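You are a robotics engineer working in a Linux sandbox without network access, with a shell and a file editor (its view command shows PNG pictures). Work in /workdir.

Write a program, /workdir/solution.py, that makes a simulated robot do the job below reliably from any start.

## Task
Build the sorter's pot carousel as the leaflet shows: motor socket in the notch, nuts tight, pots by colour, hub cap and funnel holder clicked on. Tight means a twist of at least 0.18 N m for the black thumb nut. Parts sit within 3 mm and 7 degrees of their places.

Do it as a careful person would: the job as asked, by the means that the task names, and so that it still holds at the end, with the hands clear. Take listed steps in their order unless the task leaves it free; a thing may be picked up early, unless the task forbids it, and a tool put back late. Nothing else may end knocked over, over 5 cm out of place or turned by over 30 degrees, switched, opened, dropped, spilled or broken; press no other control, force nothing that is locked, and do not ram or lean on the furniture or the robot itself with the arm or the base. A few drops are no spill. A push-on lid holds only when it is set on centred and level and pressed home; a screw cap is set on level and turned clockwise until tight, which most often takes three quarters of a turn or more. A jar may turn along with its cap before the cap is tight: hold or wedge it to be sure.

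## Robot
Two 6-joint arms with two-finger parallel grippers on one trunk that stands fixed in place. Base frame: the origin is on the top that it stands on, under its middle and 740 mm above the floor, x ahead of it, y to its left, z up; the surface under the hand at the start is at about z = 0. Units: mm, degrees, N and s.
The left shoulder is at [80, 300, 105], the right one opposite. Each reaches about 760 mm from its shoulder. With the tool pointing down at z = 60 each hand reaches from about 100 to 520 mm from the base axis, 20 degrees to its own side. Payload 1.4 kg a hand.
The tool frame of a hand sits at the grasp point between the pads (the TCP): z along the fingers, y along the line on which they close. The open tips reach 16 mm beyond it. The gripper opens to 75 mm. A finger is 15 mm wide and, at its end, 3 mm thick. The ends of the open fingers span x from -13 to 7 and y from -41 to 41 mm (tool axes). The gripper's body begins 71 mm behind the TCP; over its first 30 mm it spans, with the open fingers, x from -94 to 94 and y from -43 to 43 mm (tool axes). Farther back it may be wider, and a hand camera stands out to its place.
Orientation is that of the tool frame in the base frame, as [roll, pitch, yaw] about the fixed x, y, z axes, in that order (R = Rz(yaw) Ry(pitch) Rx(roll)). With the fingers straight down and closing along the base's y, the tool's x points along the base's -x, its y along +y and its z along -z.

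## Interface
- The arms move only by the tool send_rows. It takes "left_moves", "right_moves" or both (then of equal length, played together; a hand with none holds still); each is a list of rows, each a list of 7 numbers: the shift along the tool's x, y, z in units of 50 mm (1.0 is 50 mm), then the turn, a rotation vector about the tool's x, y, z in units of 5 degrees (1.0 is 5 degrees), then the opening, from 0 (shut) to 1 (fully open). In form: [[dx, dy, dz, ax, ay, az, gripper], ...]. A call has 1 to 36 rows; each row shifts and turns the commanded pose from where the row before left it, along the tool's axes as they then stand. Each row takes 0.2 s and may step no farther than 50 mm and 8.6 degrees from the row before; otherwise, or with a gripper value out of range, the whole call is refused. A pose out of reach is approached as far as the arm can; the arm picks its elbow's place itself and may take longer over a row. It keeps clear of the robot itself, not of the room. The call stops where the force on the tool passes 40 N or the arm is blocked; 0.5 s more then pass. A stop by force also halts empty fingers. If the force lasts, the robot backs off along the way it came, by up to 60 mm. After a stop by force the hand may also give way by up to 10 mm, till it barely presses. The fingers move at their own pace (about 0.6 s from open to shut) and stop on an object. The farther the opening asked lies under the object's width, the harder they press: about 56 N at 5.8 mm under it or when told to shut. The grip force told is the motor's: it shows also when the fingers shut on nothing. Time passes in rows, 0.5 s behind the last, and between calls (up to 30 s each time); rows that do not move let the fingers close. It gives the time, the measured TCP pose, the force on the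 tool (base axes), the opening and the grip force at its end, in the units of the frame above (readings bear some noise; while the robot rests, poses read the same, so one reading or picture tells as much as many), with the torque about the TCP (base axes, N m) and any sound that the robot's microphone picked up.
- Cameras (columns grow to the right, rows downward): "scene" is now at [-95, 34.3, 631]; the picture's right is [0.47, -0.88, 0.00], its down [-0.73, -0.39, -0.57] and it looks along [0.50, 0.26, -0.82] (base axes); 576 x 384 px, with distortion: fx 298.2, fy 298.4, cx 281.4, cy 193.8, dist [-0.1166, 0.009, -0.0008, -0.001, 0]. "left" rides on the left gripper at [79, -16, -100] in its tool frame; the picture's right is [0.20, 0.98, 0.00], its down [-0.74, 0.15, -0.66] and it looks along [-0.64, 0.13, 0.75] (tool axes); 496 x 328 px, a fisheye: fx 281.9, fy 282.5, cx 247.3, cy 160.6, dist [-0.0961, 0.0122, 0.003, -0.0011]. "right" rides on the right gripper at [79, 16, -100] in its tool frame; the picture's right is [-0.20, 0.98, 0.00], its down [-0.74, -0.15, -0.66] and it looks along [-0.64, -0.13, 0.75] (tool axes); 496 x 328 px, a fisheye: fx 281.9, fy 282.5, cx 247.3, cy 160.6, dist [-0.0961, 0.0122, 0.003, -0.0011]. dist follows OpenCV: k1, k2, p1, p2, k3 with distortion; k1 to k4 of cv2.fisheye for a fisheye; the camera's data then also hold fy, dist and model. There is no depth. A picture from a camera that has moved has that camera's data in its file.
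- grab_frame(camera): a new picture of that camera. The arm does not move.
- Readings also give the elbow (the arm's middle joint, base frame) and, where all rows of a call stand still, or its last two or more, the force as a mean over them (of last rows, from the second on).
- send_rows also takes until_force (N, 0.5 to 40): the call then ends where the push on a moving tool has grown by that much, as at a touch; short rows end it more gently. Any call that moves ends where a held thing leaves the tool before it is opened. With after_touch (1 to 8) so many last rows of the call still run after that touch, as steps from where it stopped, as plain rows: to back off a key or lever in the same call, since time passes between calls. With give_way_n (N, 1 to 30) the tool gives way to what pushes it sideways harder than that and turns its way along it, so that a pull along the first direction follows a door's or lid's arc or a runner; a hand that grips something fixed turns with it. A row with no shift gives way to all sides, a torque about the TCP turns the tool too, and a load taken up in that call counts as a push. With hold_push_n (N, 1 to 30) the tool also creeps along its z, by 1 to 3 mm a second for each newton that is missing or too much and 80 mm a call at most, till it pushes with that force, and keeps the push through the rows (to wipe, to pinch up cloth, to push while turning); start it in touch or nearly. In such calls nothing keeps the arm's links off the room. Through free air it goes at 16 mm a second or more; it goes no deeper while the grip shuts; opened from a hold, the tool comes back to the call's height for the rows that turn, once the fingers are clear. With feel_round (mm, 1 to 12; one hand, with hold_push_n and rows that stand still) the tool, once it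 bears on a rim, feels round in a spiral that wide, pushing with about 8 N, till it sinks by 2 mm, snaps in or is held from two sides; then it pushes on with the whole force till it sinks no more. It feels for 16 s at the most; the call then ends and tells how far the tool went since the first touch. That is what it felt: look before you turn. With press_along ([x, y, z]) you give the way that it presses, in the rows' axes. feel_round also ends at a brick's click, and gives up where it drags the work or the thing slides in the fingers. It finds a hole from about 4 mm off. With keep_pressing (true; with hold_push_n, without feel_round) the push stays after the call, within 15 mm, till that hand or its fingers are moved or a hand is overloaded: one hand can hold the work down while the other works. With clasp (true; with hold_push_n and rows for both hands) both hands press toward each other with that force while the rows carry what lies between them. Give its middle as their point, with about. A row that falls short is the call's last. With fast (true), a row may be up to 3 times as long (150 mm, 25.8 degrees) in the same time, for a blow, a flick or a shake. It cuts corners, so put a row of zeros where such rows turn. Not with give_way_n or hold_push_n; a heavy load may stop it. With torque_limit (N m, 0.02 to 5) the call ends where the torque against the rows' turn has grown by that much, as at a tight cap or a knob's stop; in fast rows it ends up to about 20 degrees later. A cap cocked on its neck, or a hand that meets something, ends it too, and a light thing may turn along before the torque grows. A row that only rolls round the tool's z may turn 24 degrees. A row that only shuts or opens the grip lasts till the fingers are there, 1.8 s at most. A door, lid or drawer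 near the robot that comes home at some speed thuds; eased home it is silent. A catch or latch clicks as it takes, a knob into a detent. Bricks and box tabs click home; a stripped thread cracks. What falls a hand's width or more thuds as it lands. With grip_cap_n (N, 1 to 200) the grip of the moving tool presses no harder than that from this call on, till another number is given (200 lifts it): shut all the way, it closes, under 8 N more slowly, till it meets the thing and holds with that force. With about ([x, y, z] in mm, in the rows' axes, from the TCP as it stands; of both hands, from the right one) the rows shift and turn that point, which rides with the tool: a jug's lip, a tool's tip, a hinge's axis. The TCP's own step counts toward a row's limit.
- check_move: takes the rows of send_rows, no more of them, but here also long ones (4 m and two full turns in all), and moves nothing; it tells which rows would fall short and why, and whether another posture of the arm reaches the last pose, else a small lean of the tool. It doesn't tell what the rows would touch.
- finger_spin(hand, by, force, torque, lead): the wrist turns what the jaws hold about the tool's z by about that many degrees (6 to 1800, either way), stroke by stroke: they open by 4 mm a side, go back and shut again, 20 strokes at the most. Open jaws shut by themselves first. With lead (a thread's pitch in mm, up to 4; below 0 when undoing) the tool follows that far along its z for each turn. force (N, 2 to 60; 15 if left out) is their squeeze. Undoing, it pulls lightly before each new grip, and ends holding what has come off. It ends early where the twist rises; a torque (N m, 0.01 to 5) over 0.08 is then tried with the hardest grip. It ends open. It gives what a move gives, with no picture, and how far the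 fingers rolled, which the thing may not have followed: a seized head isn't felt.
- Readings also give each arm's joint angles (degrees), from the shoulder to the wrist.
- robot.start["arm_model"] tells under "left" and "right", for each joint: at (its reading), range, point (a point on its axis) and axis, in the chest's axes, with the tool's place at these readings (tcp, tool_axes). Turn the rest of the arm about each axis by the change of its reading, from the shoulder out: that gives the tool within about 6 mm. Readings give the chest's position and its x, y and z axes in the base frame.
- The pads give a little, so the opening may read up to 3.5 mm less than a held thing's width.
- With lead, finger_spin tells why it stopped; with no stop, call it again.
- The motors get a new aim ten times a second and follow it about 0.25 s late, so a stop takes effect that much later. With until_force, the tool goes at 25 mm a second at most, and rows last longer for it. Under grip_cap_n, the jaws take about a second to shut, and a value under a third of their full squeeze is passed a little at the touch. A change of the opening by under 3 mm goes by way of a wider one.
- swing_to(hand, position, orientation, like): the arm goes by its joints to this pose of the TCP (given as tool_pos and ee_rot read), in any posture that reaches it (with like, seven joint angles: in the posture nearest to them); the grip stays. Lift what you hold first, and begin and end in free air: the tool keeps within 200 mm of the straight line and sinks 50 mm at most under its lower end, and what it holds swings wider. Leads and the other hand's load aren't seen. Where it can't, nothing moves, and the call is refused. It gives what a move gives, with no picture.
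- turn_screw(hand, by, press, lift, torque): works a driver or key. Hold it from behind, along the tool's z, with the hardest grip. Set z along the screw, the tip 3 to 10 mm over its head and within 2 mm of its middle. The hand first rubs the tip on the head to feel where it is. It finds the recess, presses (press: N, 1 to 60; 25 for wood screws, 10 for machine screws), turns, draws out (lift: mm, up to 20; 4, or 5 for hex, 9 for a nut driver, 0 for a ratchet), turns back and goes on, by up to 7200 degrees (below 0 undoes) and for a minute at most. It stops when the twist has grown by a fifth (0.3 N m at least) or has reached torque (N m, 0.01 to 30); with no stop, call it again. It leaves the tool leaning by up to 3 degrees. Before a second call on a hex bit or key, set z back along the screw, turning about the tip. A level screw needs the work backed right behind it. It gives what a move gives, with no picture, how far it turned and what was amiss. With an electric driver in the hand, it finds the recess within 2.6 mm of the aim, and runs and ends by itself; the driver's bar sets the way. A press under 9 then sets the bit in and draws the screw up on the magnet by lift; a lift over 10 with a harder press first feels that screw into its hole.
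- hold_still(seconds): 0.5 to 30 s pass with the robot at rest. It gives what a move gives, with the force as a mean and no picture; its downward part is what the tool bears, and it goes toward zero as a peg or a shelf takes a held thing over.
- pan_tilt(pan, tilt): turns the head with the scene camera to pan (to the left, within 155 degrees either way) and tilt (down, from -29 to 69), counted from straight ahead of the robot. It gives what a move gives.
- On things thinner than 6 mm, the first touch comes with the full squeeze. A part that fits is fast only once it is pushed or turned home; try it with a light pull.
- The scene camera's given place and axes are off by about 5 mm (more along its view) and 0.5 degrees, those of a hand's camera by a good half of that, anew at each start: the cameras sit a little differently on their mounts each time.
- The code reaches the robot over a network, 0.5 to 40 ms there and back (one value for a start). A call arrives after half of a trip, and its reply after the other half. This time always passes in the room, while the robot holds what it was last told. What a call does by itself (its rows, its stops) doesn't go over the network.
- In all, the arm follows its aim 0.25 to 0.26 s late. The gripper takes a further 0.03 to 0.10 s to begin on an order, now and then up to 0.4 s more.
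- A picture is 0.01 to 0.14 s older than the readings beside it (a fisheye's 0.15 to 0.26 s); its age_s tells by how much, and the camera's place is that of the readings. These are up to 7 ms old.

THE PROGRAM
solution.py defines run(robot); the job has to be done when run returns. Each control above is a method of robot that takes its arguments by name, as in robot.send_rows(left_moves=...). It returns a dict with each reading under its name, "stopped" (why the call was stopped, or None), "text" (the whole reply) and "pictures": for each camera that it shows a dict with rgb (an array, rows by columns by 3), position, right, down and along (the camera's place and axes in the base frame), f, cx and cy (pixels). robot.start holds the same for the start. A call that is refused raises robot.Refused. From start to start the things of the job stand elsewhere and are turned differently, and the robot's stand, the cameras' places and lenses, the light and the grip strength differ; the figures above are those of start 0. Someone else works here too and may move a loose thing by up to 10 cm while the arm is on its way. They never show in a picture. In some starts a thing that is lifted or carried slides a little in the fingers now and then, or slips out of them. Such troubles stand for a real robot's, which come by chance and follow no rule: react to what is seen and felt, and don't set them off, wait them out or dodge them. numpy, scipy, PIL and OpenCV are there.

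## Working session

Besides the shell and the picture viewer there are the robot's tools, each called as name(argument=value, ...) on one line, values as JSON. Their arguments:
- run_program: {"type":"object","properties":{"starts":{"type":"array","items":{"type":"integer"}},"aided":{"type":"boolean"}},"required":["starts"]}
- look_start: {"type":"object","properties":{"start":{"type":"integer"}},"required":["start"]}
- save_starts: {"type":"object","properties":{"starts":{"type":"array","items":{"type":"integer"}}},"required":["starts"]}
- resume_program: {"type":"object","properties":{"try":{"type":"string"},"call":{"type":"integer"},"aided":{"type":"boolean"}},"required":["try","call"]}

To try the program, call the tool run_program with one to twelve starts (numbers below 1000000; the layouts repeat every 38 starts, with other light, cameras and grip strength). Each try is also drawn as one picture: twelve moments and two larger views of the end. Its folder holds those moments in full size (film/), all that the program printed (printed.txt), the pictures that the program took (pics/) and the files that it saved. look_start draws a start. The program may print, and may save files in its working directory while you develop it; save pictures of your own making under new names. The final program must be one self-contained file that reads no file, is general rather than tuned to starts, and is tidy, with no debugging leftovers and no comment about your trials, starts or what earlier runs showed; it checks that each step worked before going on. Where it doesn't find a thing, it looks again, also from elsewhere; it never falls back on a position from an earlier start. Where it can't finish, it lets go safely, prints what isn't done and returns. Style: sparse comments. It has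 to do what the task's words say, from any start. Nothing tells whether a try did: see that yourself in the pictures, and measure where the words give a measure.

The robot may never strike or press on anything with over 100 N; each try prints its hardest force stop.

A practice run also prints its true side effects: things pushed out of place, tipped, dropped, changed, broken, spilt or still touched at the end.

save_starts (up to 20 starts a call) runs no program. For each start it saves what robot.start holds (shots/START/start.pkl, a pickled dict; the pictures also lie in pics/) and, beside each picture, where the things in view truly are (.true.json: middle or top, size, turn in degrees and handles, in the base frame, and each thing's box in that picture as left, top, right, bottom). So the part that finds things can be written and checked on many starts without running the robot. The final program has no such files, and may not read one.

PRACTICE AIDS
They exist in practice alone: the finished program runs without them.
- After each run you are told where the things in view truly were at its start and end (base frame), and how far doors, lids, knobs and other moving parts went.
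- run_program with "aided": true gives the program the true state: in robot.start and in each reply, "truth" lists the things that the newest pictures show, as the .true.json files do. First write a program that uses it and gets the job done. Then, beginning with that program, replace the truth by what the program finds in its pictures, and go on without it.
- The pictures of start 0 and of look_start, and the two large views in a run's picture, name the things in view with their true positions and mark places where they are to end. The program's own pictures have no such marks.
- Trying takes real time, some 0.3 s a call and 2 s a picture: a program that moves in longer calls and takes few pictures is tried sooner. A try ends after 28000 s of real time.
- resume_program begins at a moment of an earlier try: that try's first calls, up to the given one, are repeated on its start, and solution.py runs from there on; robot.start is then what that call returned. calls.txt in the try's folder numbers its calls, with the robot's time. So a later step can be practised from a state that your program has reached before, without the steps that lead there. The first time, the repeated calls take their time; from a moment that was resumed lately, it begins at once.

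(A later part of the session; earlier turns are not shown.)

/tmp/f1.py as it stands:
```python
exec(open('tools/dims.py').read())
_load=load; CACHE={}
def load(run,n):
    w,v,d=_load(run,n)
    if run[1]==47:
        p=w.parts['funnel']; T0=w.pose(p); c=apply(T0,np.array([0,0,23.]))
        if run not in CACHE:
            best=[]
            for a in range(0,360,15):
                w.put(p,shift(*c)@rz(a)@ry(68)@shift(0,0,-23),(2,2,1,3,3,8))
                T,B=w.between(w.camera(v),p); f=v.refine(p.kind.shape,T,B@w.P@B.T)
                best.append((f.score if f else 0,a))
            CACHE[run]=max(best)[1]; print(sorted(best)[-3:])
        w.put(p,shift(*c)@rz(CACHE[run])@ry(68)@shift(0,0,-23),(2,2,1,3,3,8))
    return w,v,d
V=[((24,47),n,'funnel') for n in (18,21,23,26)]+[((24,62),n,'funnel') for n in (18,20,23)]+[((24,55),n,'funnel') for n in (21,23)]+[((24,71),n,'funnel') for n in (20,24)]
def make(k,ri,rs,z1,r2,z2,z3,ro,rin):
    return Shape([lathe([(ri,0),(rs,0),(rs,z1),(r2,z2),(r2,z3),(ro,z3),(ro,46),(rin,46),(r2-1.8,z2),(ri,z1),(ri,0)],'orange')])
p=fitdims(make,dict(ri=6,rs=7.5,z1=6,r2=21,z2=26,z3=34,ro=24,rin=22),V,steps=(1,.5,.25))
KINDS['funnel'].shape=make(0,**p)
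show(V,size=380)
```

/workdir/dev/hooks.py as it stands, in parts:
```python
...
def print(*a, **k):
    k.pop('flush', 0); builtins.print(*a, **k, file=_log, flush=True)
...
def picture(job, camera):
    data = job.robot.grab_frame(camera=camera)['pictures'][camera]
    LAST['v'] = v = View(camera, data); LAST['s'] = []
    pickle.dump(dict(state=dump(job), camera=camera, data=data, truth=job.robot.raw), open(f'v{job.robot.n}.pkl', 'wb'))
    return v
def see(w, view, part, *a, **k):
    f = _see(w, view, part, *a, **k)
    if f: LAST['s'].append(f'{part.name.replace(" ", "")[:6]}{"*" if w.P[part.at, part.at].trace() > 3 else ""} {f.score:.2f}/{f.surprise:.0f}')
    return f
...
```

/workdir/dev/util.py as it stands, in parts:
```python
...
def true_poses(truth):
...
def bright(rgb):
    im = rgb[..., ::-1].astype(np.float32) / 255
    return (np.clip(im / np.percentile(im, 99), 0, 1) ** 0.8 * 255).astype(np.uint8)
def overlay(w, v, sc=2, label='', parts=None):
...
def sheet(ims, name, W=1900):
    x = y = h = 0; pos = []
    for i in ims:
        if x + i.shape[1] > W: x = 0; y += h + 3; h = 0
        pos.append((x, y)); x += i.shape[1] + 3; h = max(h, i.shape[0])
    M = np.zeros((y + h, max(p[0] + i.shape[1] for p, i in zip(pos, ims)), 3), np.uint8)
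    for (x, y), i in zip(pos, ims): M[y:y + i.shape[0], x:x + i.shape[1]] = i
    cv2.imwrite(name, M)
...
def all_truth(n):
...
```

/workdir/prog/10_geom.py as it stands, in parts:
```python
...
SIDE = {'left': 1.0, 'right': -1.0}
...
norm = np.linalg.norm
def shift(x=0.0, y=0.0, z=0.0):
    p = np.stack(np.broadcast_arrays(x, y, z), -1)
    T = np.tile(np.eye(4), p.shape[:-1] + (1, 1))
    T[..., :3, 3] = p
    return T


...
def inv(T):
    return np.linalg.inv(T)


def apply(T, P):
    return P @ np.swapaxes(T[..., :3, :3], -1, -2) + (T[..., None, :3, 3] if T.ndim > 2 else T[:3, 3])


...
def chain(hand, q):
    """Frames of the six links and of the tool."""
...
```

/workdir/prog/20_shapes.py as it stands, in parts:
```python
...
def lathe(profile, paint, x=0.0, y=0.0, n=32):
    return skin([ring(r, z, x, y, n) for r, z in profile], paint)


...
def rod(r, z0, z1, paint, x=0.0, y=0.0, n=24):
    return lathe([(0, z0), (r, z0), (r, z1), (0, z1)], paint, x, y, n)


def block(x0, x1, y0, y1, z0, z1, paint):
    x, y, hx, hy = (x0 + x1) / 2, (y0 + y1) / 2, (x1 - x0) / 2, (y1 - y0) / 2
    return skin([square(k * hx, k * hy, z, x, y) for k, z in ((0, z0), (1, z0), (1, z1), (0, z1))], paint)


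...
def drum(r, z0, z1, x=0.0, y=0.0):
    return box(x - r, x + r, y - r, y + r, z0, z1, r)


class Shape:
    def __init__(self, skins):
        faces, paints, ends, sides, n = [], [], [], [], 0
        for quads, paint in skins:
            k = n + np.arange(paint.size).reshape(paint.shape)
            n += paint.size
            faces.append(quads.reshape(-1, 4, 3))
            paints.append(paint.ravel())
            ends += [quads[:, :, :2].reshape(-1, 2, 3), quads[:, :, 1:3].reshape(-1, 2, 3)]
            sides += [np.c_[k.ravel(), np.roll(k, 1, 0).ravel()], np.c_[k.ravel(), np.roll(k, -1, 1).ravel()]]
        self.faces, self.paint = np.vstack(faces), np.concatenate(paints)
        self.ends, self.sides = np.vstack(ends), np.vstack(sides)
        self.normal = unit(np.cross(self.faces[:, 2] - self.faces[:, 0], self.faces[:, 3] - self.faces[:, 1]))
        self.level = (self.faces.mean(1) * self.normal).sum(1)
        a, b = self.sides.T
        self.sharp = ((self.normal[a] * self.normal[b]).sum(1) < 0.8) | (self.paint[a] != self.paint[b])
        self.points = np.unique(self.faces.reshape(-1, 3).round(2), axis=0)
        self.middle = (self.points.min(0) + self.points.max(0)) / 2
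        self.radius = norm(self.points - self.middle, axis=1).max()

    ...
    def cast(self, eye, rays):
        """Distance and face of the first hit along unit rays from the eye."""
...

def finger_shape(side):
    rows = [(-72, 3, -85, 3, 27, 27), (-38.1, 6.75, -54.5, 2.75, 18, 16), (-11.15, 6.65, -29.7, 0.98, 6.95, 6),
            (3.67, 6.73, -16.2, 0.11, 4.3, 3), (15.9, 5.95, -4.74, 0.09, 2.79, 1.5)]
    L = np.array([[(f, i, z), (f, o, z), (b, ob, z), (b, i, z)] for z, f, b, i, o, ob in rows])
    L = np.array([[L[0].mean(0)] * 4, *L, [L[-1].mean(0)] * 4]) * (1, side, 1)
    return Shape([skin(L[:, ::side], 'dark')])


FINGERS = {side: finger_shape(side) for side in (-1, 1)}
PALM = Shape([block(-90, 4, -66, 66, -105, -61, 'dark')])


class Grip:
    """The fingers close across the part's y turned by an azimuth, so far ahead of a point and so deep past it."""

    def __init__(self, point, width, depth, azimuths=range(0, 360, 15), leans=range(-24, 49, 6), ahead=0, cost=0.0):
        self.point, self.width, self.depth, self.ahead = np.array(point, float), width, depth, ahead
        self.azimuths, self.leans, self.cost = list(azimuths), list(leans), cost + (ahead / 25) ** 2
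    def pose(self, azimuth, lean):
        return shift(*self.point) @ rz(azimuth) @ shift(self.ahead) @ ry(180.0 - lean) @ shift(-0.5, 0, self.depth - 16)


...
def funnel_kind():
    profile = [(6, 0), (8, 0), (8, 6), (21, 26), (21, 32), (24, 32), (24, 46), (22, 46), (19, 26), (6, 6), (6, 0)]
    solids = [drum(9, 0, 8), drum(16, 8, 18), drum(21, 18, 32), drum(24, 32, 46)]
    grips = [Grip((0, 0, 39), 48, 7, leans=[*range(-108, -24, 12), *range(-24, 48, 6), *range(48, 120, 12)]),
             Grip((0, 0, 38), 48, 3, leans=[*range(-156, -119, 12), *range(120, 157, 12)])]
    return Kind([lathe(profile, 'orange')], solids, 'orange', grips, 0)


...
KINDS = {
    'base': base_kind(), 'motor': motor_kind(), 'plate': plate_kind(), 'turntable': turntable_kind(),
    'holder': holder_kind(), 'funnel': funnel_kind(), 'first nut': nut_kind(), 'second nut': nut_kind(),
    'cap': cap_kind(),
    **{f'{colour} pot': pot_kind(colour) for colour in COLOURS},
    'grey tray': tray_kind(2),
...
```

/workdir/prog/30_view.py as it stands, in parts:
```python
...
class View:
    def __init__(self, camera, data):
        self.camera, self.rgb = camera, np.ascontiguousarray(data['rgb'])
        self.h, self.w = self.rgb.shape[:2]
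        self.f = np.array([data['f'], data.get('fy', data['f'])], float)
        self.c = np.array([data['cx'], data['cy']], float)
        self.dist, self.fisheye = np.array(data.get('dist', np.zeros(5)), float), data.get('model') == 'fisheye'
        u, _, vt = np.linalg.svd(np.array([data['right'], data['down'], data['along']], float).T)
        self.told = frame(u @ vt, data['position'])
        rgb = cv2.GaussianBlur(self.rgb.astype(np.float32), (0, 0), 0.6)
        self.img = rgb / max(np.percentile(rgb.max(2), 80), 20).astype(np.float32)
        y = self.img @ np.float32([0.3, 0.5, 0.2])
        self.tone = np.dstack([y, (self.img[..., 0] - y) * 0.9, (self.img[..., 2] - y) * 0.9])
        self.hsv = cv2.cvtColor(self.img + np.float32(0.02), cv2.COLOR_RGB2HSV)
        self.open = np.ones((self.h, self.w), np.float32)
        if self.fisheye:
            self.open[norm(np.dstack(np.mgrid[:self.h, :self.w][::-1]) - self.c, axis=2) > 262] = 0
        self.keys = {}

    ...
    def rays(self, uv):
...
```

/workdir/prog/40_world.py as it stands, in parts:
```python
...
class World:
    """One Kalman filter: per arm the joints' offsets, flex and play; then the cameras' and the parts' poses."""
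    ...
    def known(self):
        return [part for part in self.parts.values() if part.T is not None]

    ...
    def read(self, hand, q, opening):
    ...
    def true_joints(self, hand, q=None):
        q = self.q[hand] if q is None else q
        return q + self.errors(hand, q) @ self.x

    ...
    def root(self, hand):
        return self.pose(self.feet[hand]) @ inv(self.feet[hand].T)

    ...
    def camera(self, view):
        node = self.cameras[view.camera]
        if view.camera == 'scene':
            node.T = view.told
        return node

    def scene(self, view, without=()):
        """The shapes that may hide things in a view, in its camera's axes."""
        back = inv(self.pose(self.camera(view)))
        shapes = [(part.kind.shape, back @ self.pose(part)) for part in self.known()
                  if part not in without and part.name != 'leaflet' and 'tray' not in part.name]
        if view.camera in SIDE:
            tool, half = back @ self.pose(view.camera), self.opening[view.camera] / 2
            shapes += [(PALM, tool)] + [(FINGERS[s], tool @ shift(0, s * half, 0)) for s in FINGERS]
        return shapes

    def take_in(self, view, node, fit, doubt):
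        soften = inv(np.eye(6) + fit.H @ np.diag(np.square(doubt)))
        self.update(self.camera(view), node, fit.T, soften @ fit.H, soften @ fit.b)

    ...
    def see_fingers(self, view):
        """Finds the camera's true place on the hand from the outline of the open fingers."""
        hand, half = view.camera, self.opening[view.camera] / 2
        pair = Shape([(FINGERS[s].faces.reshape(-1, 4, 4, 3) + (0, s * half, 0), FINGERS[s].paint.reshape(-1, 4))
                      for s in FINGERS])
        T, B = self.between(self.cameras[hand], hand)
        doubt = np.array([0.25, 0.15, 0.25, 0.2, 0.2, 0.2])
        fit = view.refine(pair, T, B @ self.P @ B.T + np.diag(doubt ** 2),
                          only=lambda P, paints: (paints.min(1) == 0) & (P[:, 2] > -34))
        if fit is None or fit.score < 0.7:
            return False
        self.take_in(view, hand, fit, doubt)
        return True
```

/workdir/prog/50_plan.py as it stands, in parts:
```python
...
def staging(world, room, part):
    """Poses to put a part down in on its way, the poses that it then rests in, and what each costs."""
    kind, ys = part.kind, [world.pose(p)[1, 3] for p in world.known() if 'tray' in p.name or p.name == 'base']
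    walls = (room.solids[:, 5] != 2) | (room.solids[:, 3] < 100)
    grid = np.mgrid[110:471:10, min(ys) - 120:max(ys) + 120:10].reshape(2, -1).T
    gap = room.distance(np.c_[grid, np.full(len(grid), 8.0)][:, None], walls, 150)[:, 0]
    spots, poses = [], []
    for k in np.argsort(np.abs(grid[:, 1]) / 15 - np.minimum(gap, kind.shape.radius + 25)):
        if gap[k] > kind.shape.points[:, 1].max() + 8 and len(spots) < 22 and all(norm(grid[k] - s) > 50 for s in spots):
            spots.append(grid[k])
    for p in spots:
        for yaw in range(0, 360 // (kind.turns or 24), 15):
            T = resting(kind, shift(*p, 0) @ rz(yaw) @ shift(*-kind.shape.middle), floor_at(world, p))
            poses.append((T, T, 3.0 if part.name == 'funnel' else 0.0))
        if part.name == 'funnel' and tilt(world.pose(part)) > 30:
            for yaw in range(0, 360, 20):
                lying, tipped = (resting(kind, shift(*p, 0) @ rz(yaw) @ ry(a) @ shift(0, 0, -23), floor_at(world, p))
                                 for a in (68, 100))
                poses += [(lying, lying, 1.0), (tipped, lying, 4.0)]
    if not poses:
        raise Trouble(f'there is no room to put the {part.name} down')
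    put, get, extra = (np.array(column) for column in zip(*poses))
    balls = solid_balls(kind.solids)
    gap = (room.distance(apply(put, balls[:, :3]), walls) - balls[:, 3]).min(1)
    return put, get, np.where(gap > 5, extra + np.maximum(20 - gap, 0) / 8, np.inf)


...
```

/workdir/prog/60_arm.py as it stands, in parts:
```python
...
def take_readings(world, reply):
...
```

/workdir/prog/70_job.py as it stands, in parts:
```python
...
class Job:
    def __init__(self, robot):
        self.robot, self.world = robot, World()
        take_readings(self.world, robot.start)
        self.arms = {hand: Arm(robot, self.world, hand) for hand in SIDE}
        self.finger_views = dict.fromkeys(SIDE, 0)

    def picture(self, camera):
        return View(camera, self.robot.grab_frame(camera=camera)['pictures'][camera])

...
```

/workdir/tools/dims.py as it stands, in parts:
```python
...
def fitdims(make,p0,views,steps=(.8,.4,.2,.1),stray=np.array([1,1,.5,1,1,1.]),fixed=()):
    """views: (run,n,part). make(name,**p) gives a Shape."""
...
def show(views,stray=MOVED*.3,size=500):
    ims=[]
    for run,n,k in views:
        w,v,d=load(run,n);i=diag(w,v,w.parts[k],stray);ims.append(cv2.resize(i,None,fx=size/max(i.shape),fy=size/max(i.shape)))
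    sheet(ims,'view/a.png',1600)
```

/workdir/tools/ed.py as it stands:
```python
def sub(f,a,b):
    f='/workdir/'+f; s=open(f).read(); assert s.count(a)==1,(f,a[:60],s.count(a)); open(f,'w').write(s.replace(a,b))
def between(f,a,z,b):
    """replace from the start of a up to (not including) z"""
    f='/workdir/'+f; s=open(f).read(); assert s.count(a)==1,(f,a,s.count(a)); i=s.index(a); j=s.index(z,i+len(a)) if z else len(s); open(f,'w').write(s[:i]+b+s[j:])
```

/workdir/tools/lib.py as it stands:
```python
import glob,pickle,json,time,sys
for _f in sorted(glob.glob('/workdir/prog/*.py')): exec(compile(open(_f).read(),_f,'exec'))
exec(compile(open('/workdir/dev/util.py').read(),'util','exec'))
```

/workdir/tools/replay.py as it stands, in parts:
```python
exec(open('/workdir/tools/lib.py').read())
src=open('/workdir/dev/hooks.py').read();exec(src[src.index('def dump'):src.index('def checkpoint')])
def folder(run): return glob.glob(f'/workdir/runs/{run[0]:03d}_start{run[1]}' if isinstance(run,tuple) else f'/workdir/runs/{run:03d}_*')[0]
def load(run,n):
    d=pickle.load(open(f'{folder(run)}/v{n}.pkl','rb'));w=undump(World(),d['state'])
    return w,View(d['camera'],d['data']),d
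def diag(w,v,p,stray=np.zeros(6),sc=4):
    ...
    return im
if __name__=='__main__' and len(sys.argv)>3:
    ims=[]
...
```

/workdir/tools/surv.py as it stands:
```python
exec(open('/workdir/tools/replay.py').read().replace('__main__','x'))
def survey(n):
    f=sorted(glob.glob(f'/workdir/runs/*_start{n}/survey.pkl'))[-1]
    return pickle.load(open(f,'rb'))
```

```bash
cd /workdir && export OMP_NUM_THREADS=1 OPENBLAS_NUM_THREADS=1 && sed -i '/^def make/,$d' /tmp/f1.py && cat >> /tmp/f1.py <<'E'
def make(k,rs,z1,r2,z2,z3,ro,t=1.8):
    return Shape([lathe([(rs-t,0),(rs,0),(rs,z1),(r2,z2),(r2,z3),(ro,z3),(ro,46),(ro-t,46),(r2-t,z2),(rs-t,z1),(rs-t,0)],'orange')])
_o=View.outline
def sil(s,*a,**k):
    P,al,pa=_o(s,*a,**k); m=pa.min(1)==0; return P[m],al[m],pa[m]
View.outline=sil
p=fitdims(make,dict(rs=7.5,z1=6,r2=21,z2=26,z3=34,ro=24),V[:7],steps=(1,.5,.25))
View.outline=_o
KINDS['funnel'].shape=make(0,**p)
show(V,size=380)
E
time python3 /tmp/f1.py
```

```text
[(np.float64(0.6394309996332602), 30), (np.float64(0.7143128985105421), 15), (np.float64(0.7583152195243674), 0)]
1 0.624 {'rs': 9.5, 'z1': 5, 'r2': 23, 'z2': 26, 'z3': 31, 'ro': 24}
0.5 0.625 {'rs': 9.0, 'z1': 4.5, 'r2': 23, 'z2': 25.5, 'z3': 31.5, 'ro': 24}
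0.25 0.622 {'rs': 9.0, 'z1': 5.25, 'r2': 23, 'z2': 25.5, 'z3': 31.5, 'ro': 24}
funnel score 0.83 surprise 9.8 n 324 [ -1.68  -7.4    0.31 -11.47   4.93   3.13] {'none/orange': (179, 0.88), 'orange/orange': (145, 0.61)}
funnel score 0.61 surprise 3.9 n 131 [ -0.84  -3.84   0.4  -11.72   1.08   3.85] {'none/orange': (104, 0.78), 'orange/orange': (24, 0.93)}
funnel score 0.50 surprise 3.2 n 237 [-1.52 -2.13 -1.26 -5.56  3.9   1.84] {'none/orange': (149, 0.5), 'orange/orange': (60, 0.47)}
funnel score 0.79 surprise 7.3 n 145 [ -1.08  -5.63   0.8  -10.96   4.26   4.31] {'none/orange': (125, 0.78), 'orange/orange': (23, 0.86)}
funnel score 0.70 surprise 0.4 n 153 [ 0.74 -1.53 -0.33 -0.07  0.02  0.17] {'none/orange': (114, 0.73), 'orange/orange': (43, 0.53)}
funnel score 0.68 surprise 0.9 n 421 [-0.86  1.55 -0.87 -0.04  0.02  0.58] {'none/orange': (214, 0.8), 'orange/orange': (210, 0.31)}
funnel score 0.73 surprise 0.3 n 335 [-0.26 -0.2  -0.39 -0.05  0.06  0.57] {'none/orange': (187, 0.8), 'orange/orange': (146, 0.49)}
funnel score 0.69 surprise 2.6 n 312 [-0.19 -1.87  1.74 -0.21 -0.45  0.37] {'none/orange': (155, 0.77), 'orange/orange': (161, 0.4)}
funnel score 0.66 surprise 1.4 n 374 [ 1.72  0.07  0.24  0.27 -0.27 -1.82] {'none/orange': (185, 0.73), 'orange/orange': (188, 0.42)}
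funnel score 0.58 surprise 1.2 n 295 [-0.7   0.48 -0.01 -0.19 -0.16  0.22] {'none/orange': (137, 0.52), 'orange/orange': (157, 0.79)}
funnel score 0.62 surprise 0.8 n 307 [-0.51  0.34  0.01 -0.16 -0.06 -1.18] {'none/orange': (146, 0.52), 'orange/orange': (164, 0.89)}
real	0m17.044s
user	0m16.680s
sys	0m0.574s
```

View /workdir/view/a.png

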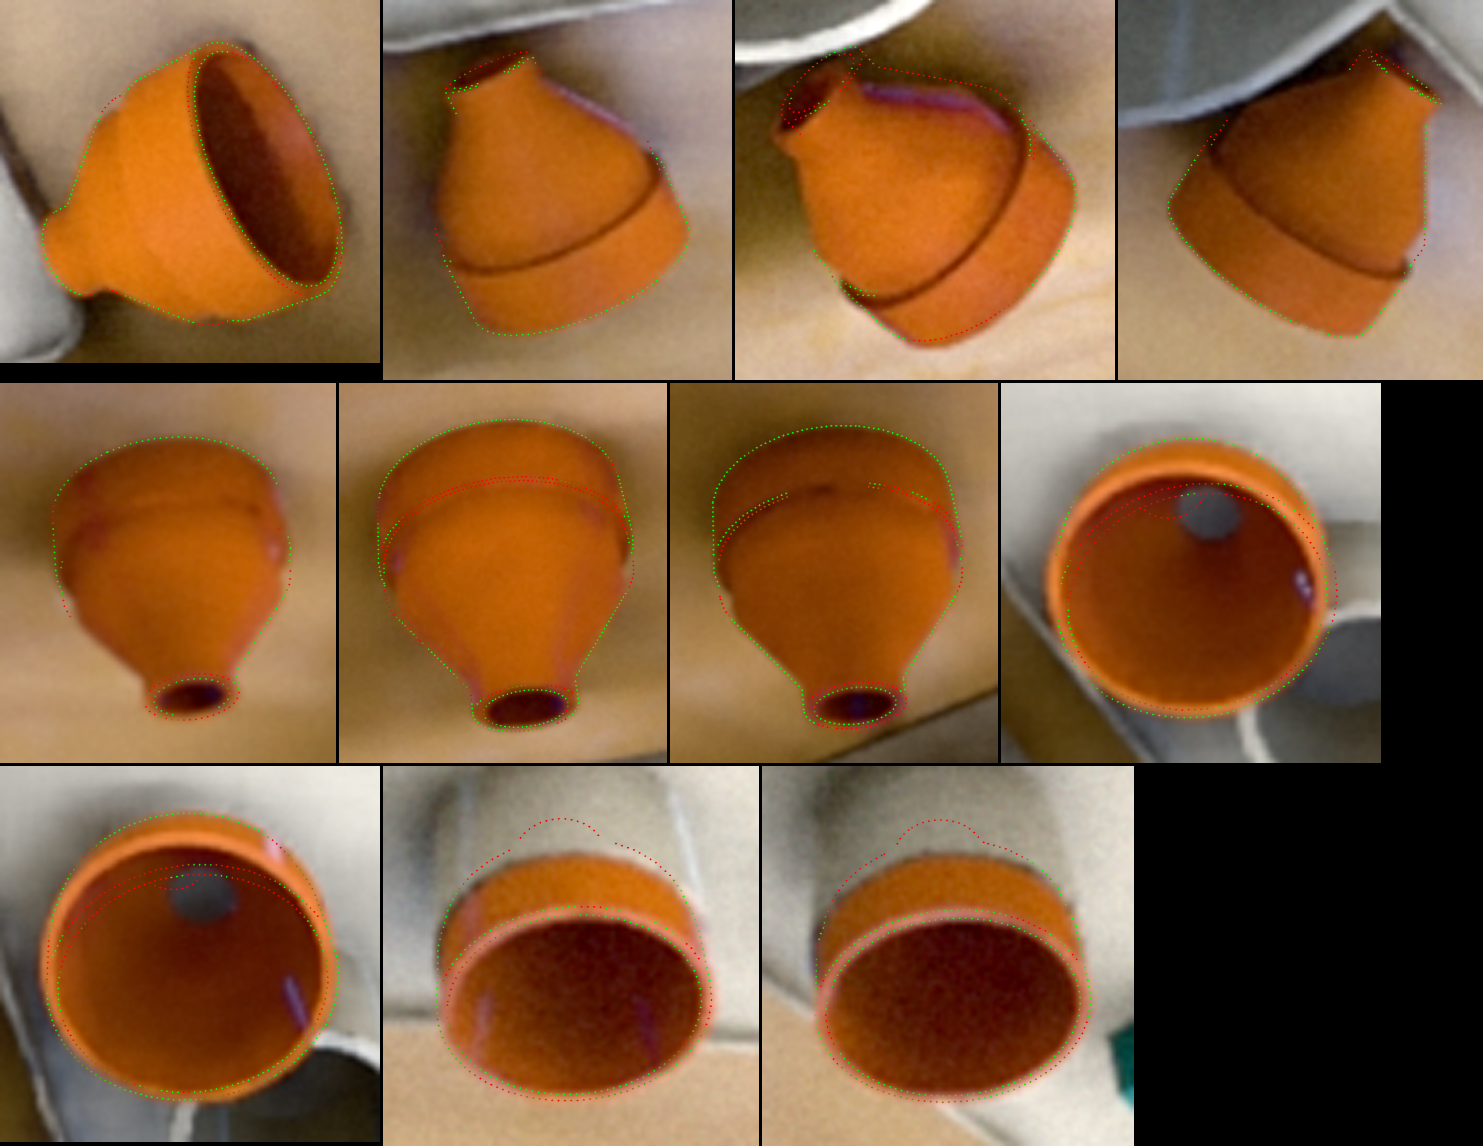

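```bash
cd /workdir && export OMP_NUM_THREADS=1 OPENBLAS_NUM_THREADS=1 && python3 - <<'E'
import json,glob
for n in (9,24,17,33,7,0):
    for f in sorted(glob.glob(f'shots/{n}/pics/*.true.json')):
        t=json.load(open(f)); t=t if isinstance(t,list) else t['things']
        r=[x for x in t if x['name']=='feed funnel']
        if r: print(n,{k:v for k,v in r[0].items() if k not in('name','box')}); break
E
sed -i 's/rz(CACHE\[run\])@ry(68)@shift(0,0,-23),(2,2,1,3,3,8)/rz(CACHE[run]+8)@ry(68)@shift(0,0,-23),(2,2,1,3,3,12)/; s/range(0,360,15)/(0,15)/' /tmp/f1.py
sed -i 's/^p=fitdims.*/p=fitdims(make,dict(rs=8.5,z1=5,r2=21.2,z2=24.5,z3=32,ro=24),V[:7],steps=(.8,.4,.2),stray=np.array([1,1,1,3,3,3.]))/; s/^show.*/show(V[:9],stray=np.array([2,2,1,6,6,6.]),size=380)/' /tmp/f1.py; python3 /tmp/f1.py
```

```text
9 {'centre': [517.0, -148.0, 20.0], 'size': [48.0, 48.0, 46.0], 'yaw': -95.0, 'tilt': 73, 'foot_top_z': [-19.0, 60.0]}
24 {'centre': [576.0, -156.0, 23.0], 'size': [48.0, 48.0, 46.0], 'yaw': 39.0, 'tilt': 180, 'foot_top_z': [0.0, 46.0]}
17 {'centre': [395.0, -233.0, 28.0], 'size': [48.0, 48.0, 46.0], 'yaw': 27.0, 'tilt': 8, 'foot_top_z': [1.0, 55.0]}
33 {'centre': [438.0, -121.0, 31.0], 'size': [48.0, 48.0, 46.0], 'yaw': -90.0, 'tilt': 0, 'foot_top_z': [8.0, 54.0]}
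7 {'centre': [463.0, -152.0, 24.0], 'size': [48.0, 48.0, 46.0], 'yaw': 58.0, 'tilt': 73, 'foot_top_z': [-10.0, 58.0]}
0 {'centre': [438.0, -21.0, 31.0], 'size': [48.0, 48.0, 46.0], 'yaw': -90.0, 'tilt': 0, 'foot_top_z': [8.0, 54.0]}
[(np.float64(0.7143128985105421), 15), (np.float64(0.7583152195243674), 0)]
0.8 0.718 {'rs': 8.5, 'z1': 5, 'r2': 21.2, 'z2': 22.1, 'z3': 31.2, 'ro': 24}
0.4 0.745 {'rs': 8.9, 'z1': 5.8, 'r2': 20.8, 'z2': 21.7, 'z3': 31.6, 'ro': 24}
0.2 0.747 {'rs': 9.1, 'z1': 5.6, 'r2': 21.0, 'z2': 21.7, 'z3': 31.6, 'ro': 24}
funnel score 0.90 surprise 2.9 n 325 [-2.32 -4.21 -0.12 -3.9   5.41 -0.88] {'none/orange': (182, 0.94), 'orange/orange': (143, 0.75)}
funnel score 0.79 surprise 1.7 n 239 [-2.08 -1.05 -0.19 -4.31  4.94  2.28] {'none/orange': (138, 0.63), 'orange/orange': (113, 0.96)}
funnel score 0.78 surprise 4.4 n 293 [-3.68 -2.57 -0.41 -4.42  5.   -2.53] {'none/orange': (162, 0.75), 'orange/orange': (131, 0.91)}
funnel score 0.78 surprise 3.3 n 250 [-2.57 -3.53  0.12 -4.51  5.94  0.06] {'none/orange': (139, 0.8), 'orange/orange': (107, 0.69)}
funnel score 0.74 surprise 0.7 n 267 [-0.24 -2.25 -0.07 -1.58  2.35 -0.09] {'none/orange': (112, 0.8), 'orange/orange': (124, 0.44)}
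funnel score 0.79 surprise 0.7 n 419 [-1.91  0.53 -0.31 -1.55  1.66  0.7 ] {'none/orange': (211, 0.89), 'orange/orange': (208, 0.41)}
funnel score 0.83 surprise 0.4 n 356 [-1.25 -0.02 -0.14  0.41  2.23  0.4 ] {'none/orange': (184, 0.87), 'orange/orange': (172, 0.69)}
funnel score 0.81 surprise 11.1 n 317 [  6.63  -1.86  -0.61   1.03 -10.22  -0.37] {'none/orange': (158, 0.82), 'orange/orange': (158, 0.76)}
funnel score 0.72 surprise 11.9 n 368 [ 7.03  0.66 -0.6   0.81 -8.53 -2.14] {'none/orange': (188, 0.75), 'orange/orange': (188, 0.69)}
```

```bash
cd /workdir && export OMP_NUM_THREADS=1 OPENBLAS_NUM_THREADS=1 && python3 - <<'E'
exec(open('tools/ed.py').read())
between('prog/20_shapes.py',"    profile = [(6, 0), (8, 0), (8, 6), (21, 26)","    grips = [Grip((0, 0, 39)","""    profile = [(7, 0), (9, 0), (9, 5.8), (21, 22), (21, 31.8), (24, 31.8), (24, 46), (22, 46), (19.2, 22), (7, 5.8), (7, 0)]
    solids = [drum(10, 0, 8), drum(16, 8, 16), drum(21, 16, 32), drum(24, 32, 46)]
""")
sub('prog/50_plan.py',"for a in (68, 100))","for a in (73.3, 100))")
exec(open('tools/replay.py').read().replace('__main__','x'))
ims=[]
for s,n in ((47,28),(55,27),(71,10),(62,25)):
    w,v,d=load((24,s),n)
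    for p in w.known():
        if not p.kind.rough: w.see(v,p)
    ims.append(overlay(w,v,2,f'{s} {n}',[p for p in w.known() if p.kind.rough]))
sheet(ims,'view/a.png',2000)
E
```

```text
(no output)
```

View /workdir/view/a.png

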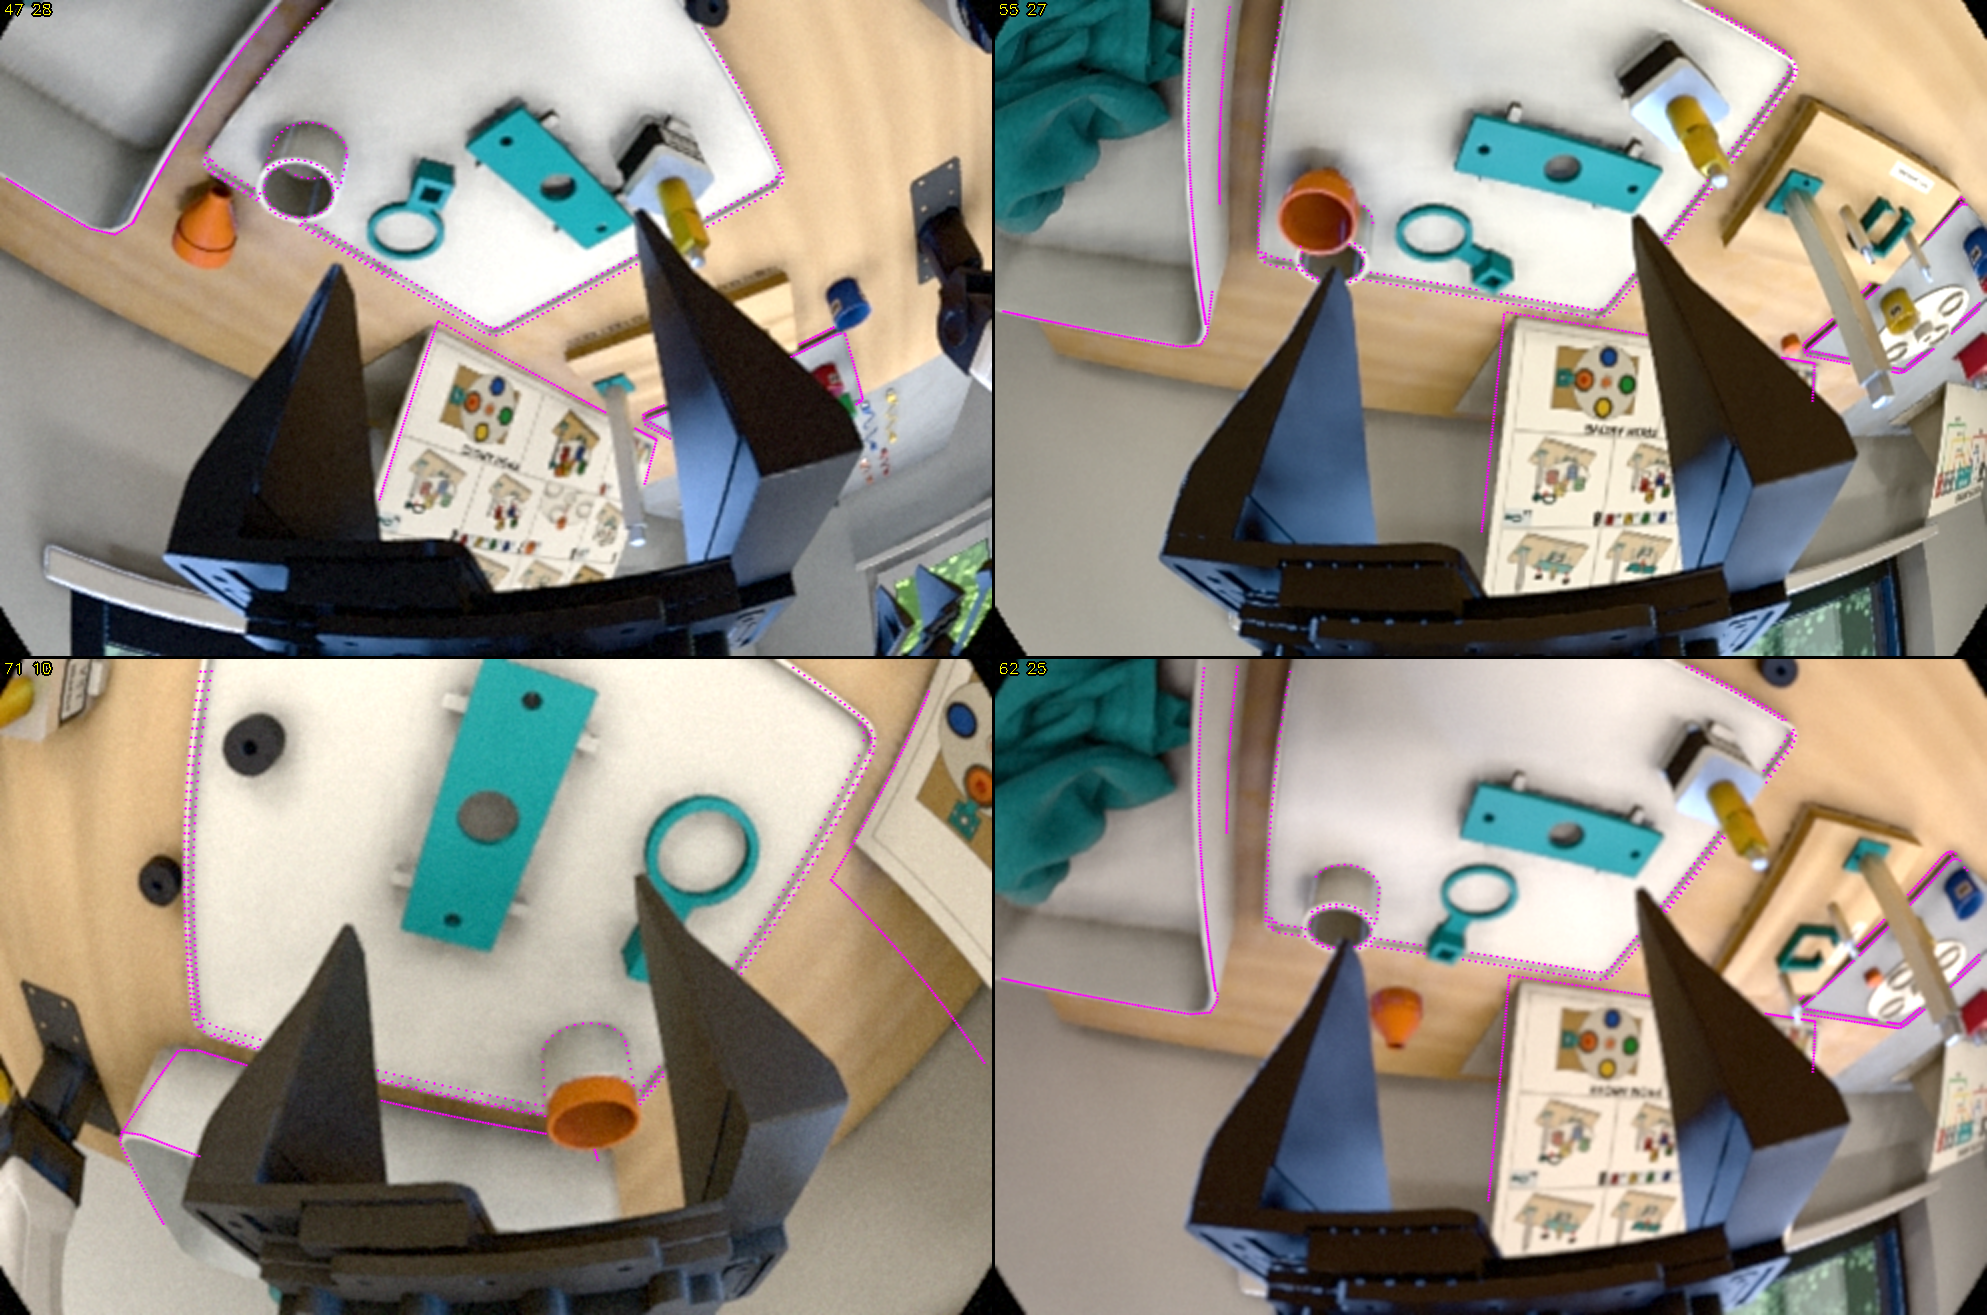

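```bash
cd /workdir && export OMP_NUM_THREADS=1 OPENBLAS_NUM_THREADS=1 && python3 - <<'E'
exec(open('tools/surv.py').read())
S=survey(45)
sheet([bright(s['data']['rgb']) for s in S if s['camera']=='scene'],'view/a.png',1800)
E
cat runs/017_start45/calls.txt | cut -c1-150
```

```text
1 0.8 s swing_to
2 1.7 s swing_to
3 3.0 s pan_tilt
4 3.0 s grab_frame
5 4.5 s pan_tilt
6 4.5 s grab_frame
7 6.0 s pan_tilt
8 6.0 s grab_frame
9 6.0 s grab_frame
10 7.3 s swing_to
11 7.3 s grab_frame
12 8.5 s swing_to
13 9.6 s pan_tilt
14 9.6 s grab_frame
15 11.1 s pan_tilt
16 11.1 s grab_frame
17 12.6 s pan_tilt
18 12.6 s grab_frame
```

View /workdir/view/a.png

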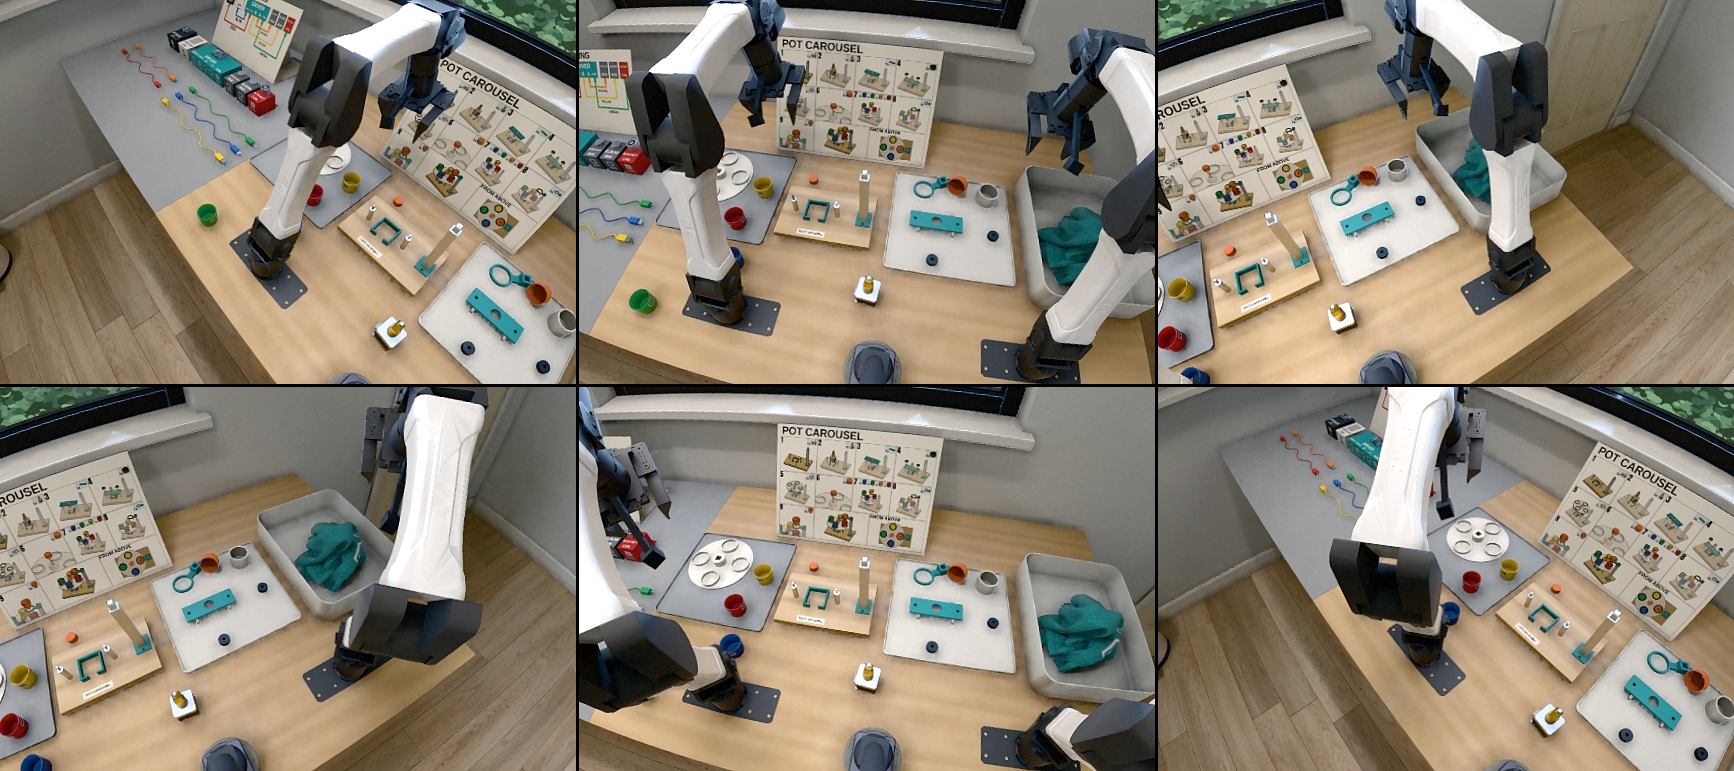

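```bash
cd /workdir && export OMP_NUM_THREADS=1 OPENBLAS_NUM_THREADS=1 && python3 - <<'E'
exec(open('tools/ed.py').read())
sub('prog/20_shapes.py',"""        self.faces, self.paint = np.vstack(faces), np.concatenate(paints)
""","""        self.skins, self.faces, self.paint = skins, np.vstack(faces), np.concatenate(paints)
""")
sub('prog/20_shapes.py',"""def finger_shape(side):""","""def joined(shapes):
    return Shape([(apply(T, quads), paint) for shape, T in shapes for quads, paint in shape.skins])


def finger_shape(side):""")
sub('prog/20_shapes.py',"""PALM = Shape([block(-90, 4, -66, 66, -105, -61, 'dark')])
""","""PALM = Shape([block(-90, 4, -66, 66, -105, -61, 'dark')])
BRACKET = Shape([block(0, 100, -36, 36, -130, -88, 'dark'), block(-85, 0, -42, 42, -165, -105, 'dark')])
LIMBS = [Shape([block(*size, 'dark') for size in sizes]) for sizes in (
    [(-38, 52, -46, 46, -15, 78)], [(-33, 33, -40, 40, 0, 250)], [(-92, 42, -48, 48, -42, 85), (-92, -28, -34, 34, 85, 270)],
    [(-38, 38, -44, 44, -38, 100)], [(-62, 58, -40, 40, -38, 45)])]
FOOT = Shape([block(-38, 38, -102, 102, 0, 6, 'dark'), rod(42, 6, 50, 'dark', n=12)])
MAST = Shape([rod(56, 0, 45, 'dark', -20, n=12)])
""")
between('prog/40_world.py',"    def scene(self, view, without=()):","    def take_in(","""    def family(self, part):
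        \"\"\"A part and all that is mounted on it.\"\"\"
        return [part] + [p for child in self.known() if child.parent is part for p in self.family(child)]

    def scene(self, view, without=()):
        \"\"\"The shapes that may hide things in a view, in its camera's axes.\"\"\"
        shapes = [(part.kind.shape, self.pose(part)) for part in self.known() if part not in without]
        for hand, (q, opening) in view.posture.items():
            frames = self.root(hand) @ np.array(chain(hand, self.true_joints(hand, q)))
            shapes += [(FINGERS[s], frames[6] @ shift(0, s * opening / 2, 0)) for s in FINGERS] + [(PALM, frames[6])]
            shapes += [(FOOT, self.pose(self.feet[hand])), *zip(LIMBS[:2] if hand == view.camera else LIMBS, frames)]
            shapes += [] if hand == view.camera else [(BRACKET, frames[6])]
        back = inv(self.pose(self.camera(view)))
        return [(shape, back @ T) for shape, T in shapes + [(MAST, np.eye(4))]]

    def view(self, camera, data):
        return View(camera, data, {hand: (self.q[hand], self.opening[hand]) for hand in SIDE})

""")
between('prog/40_world.py',"        pair = Shape([(FINGERS","        T, B = self.between(self.cameras[hand], hand)","        pair = joined([(FINGERS[s], shift(0, s * half, 0)) for s in FINGERS])\n")
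sub('prog/30_view.py',"""    def __init__(self, camera, data):
        self.camera, self.rgb = camera, np.ascontiguousarray(data['rgb'])""","""    def __init__(self, camera, data, posture):
        self.camera, self.posture, self.rgb = camera, posture, np.ascontiguousarray(data['rgb'])""")
sub('prog/70_job.py',"return View(camera, self.robot.grab_frame(camera=camera)['pictures'][camera])","return self.world.view(camera, self.robot.grab_frame(camera=camera)['pictures'][camera])")
sub('dev/hooks.py',"v = View(camera, data)","v = job.world.view(camera, data)")
sub('tools/replay.py',"return w,View(d['camera'],d['data']),d","return w,w.view(d['camera'],d['data']),d")
open('tools/surv.py','a').write('''
def survey_views(n):
    S=[s for s in survey(n) if s['camera']=='scene']; w=World(); V=[]
    for s in S:
        for h in SIDE: w.read(h,s['state']['q'][h],s['state']['opening'][h])
        V.append(w.view('scene',s['data']))
    return w,V,true_all([t for s in S for t in s['truth']])
def true_all(ts):
    seen={};nuts=[]
    for x in ts:
        if 'nut' in x['name']:
            if all(norm(np.subtract(x['centre'],o['centre']))>8 for o in nuts): nuts.append(x)
        else: seen[x['name']]=x
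    return true_poses([*seen.values(),*nuts])
def start_views(n):
    s=pickle.load(open(f'/workdir/shots/{n}/start.pkl','rb')); w=World(); take_readings(w,s)
    return w,[w.view('scene',s['pictures']['scene'])],all_truth(n)
''')
exec(open('tools/surv.py').read())
w,V,TP=survey_views(45); ims=[]
for v in V:
    uv=np.dstack(np.mgrid[:v.h,:v.w][::-1]).reshape(-1,2)
    d,pa,no,wh=cast(w.scene(v),v.rays(uv)); m=(wh>=0).reshape(v.h,v.w).astype(np.uint8)
    im=bright(v.rgb); im[cv2.morphologyEx(m,cv2.MORPH_GRADIENT,np.ones((2,2)))>0]=(255,0,255); ims.append(im)
sheet(ims,'view/a.png',1800)
E
```

```text
(no output)
```

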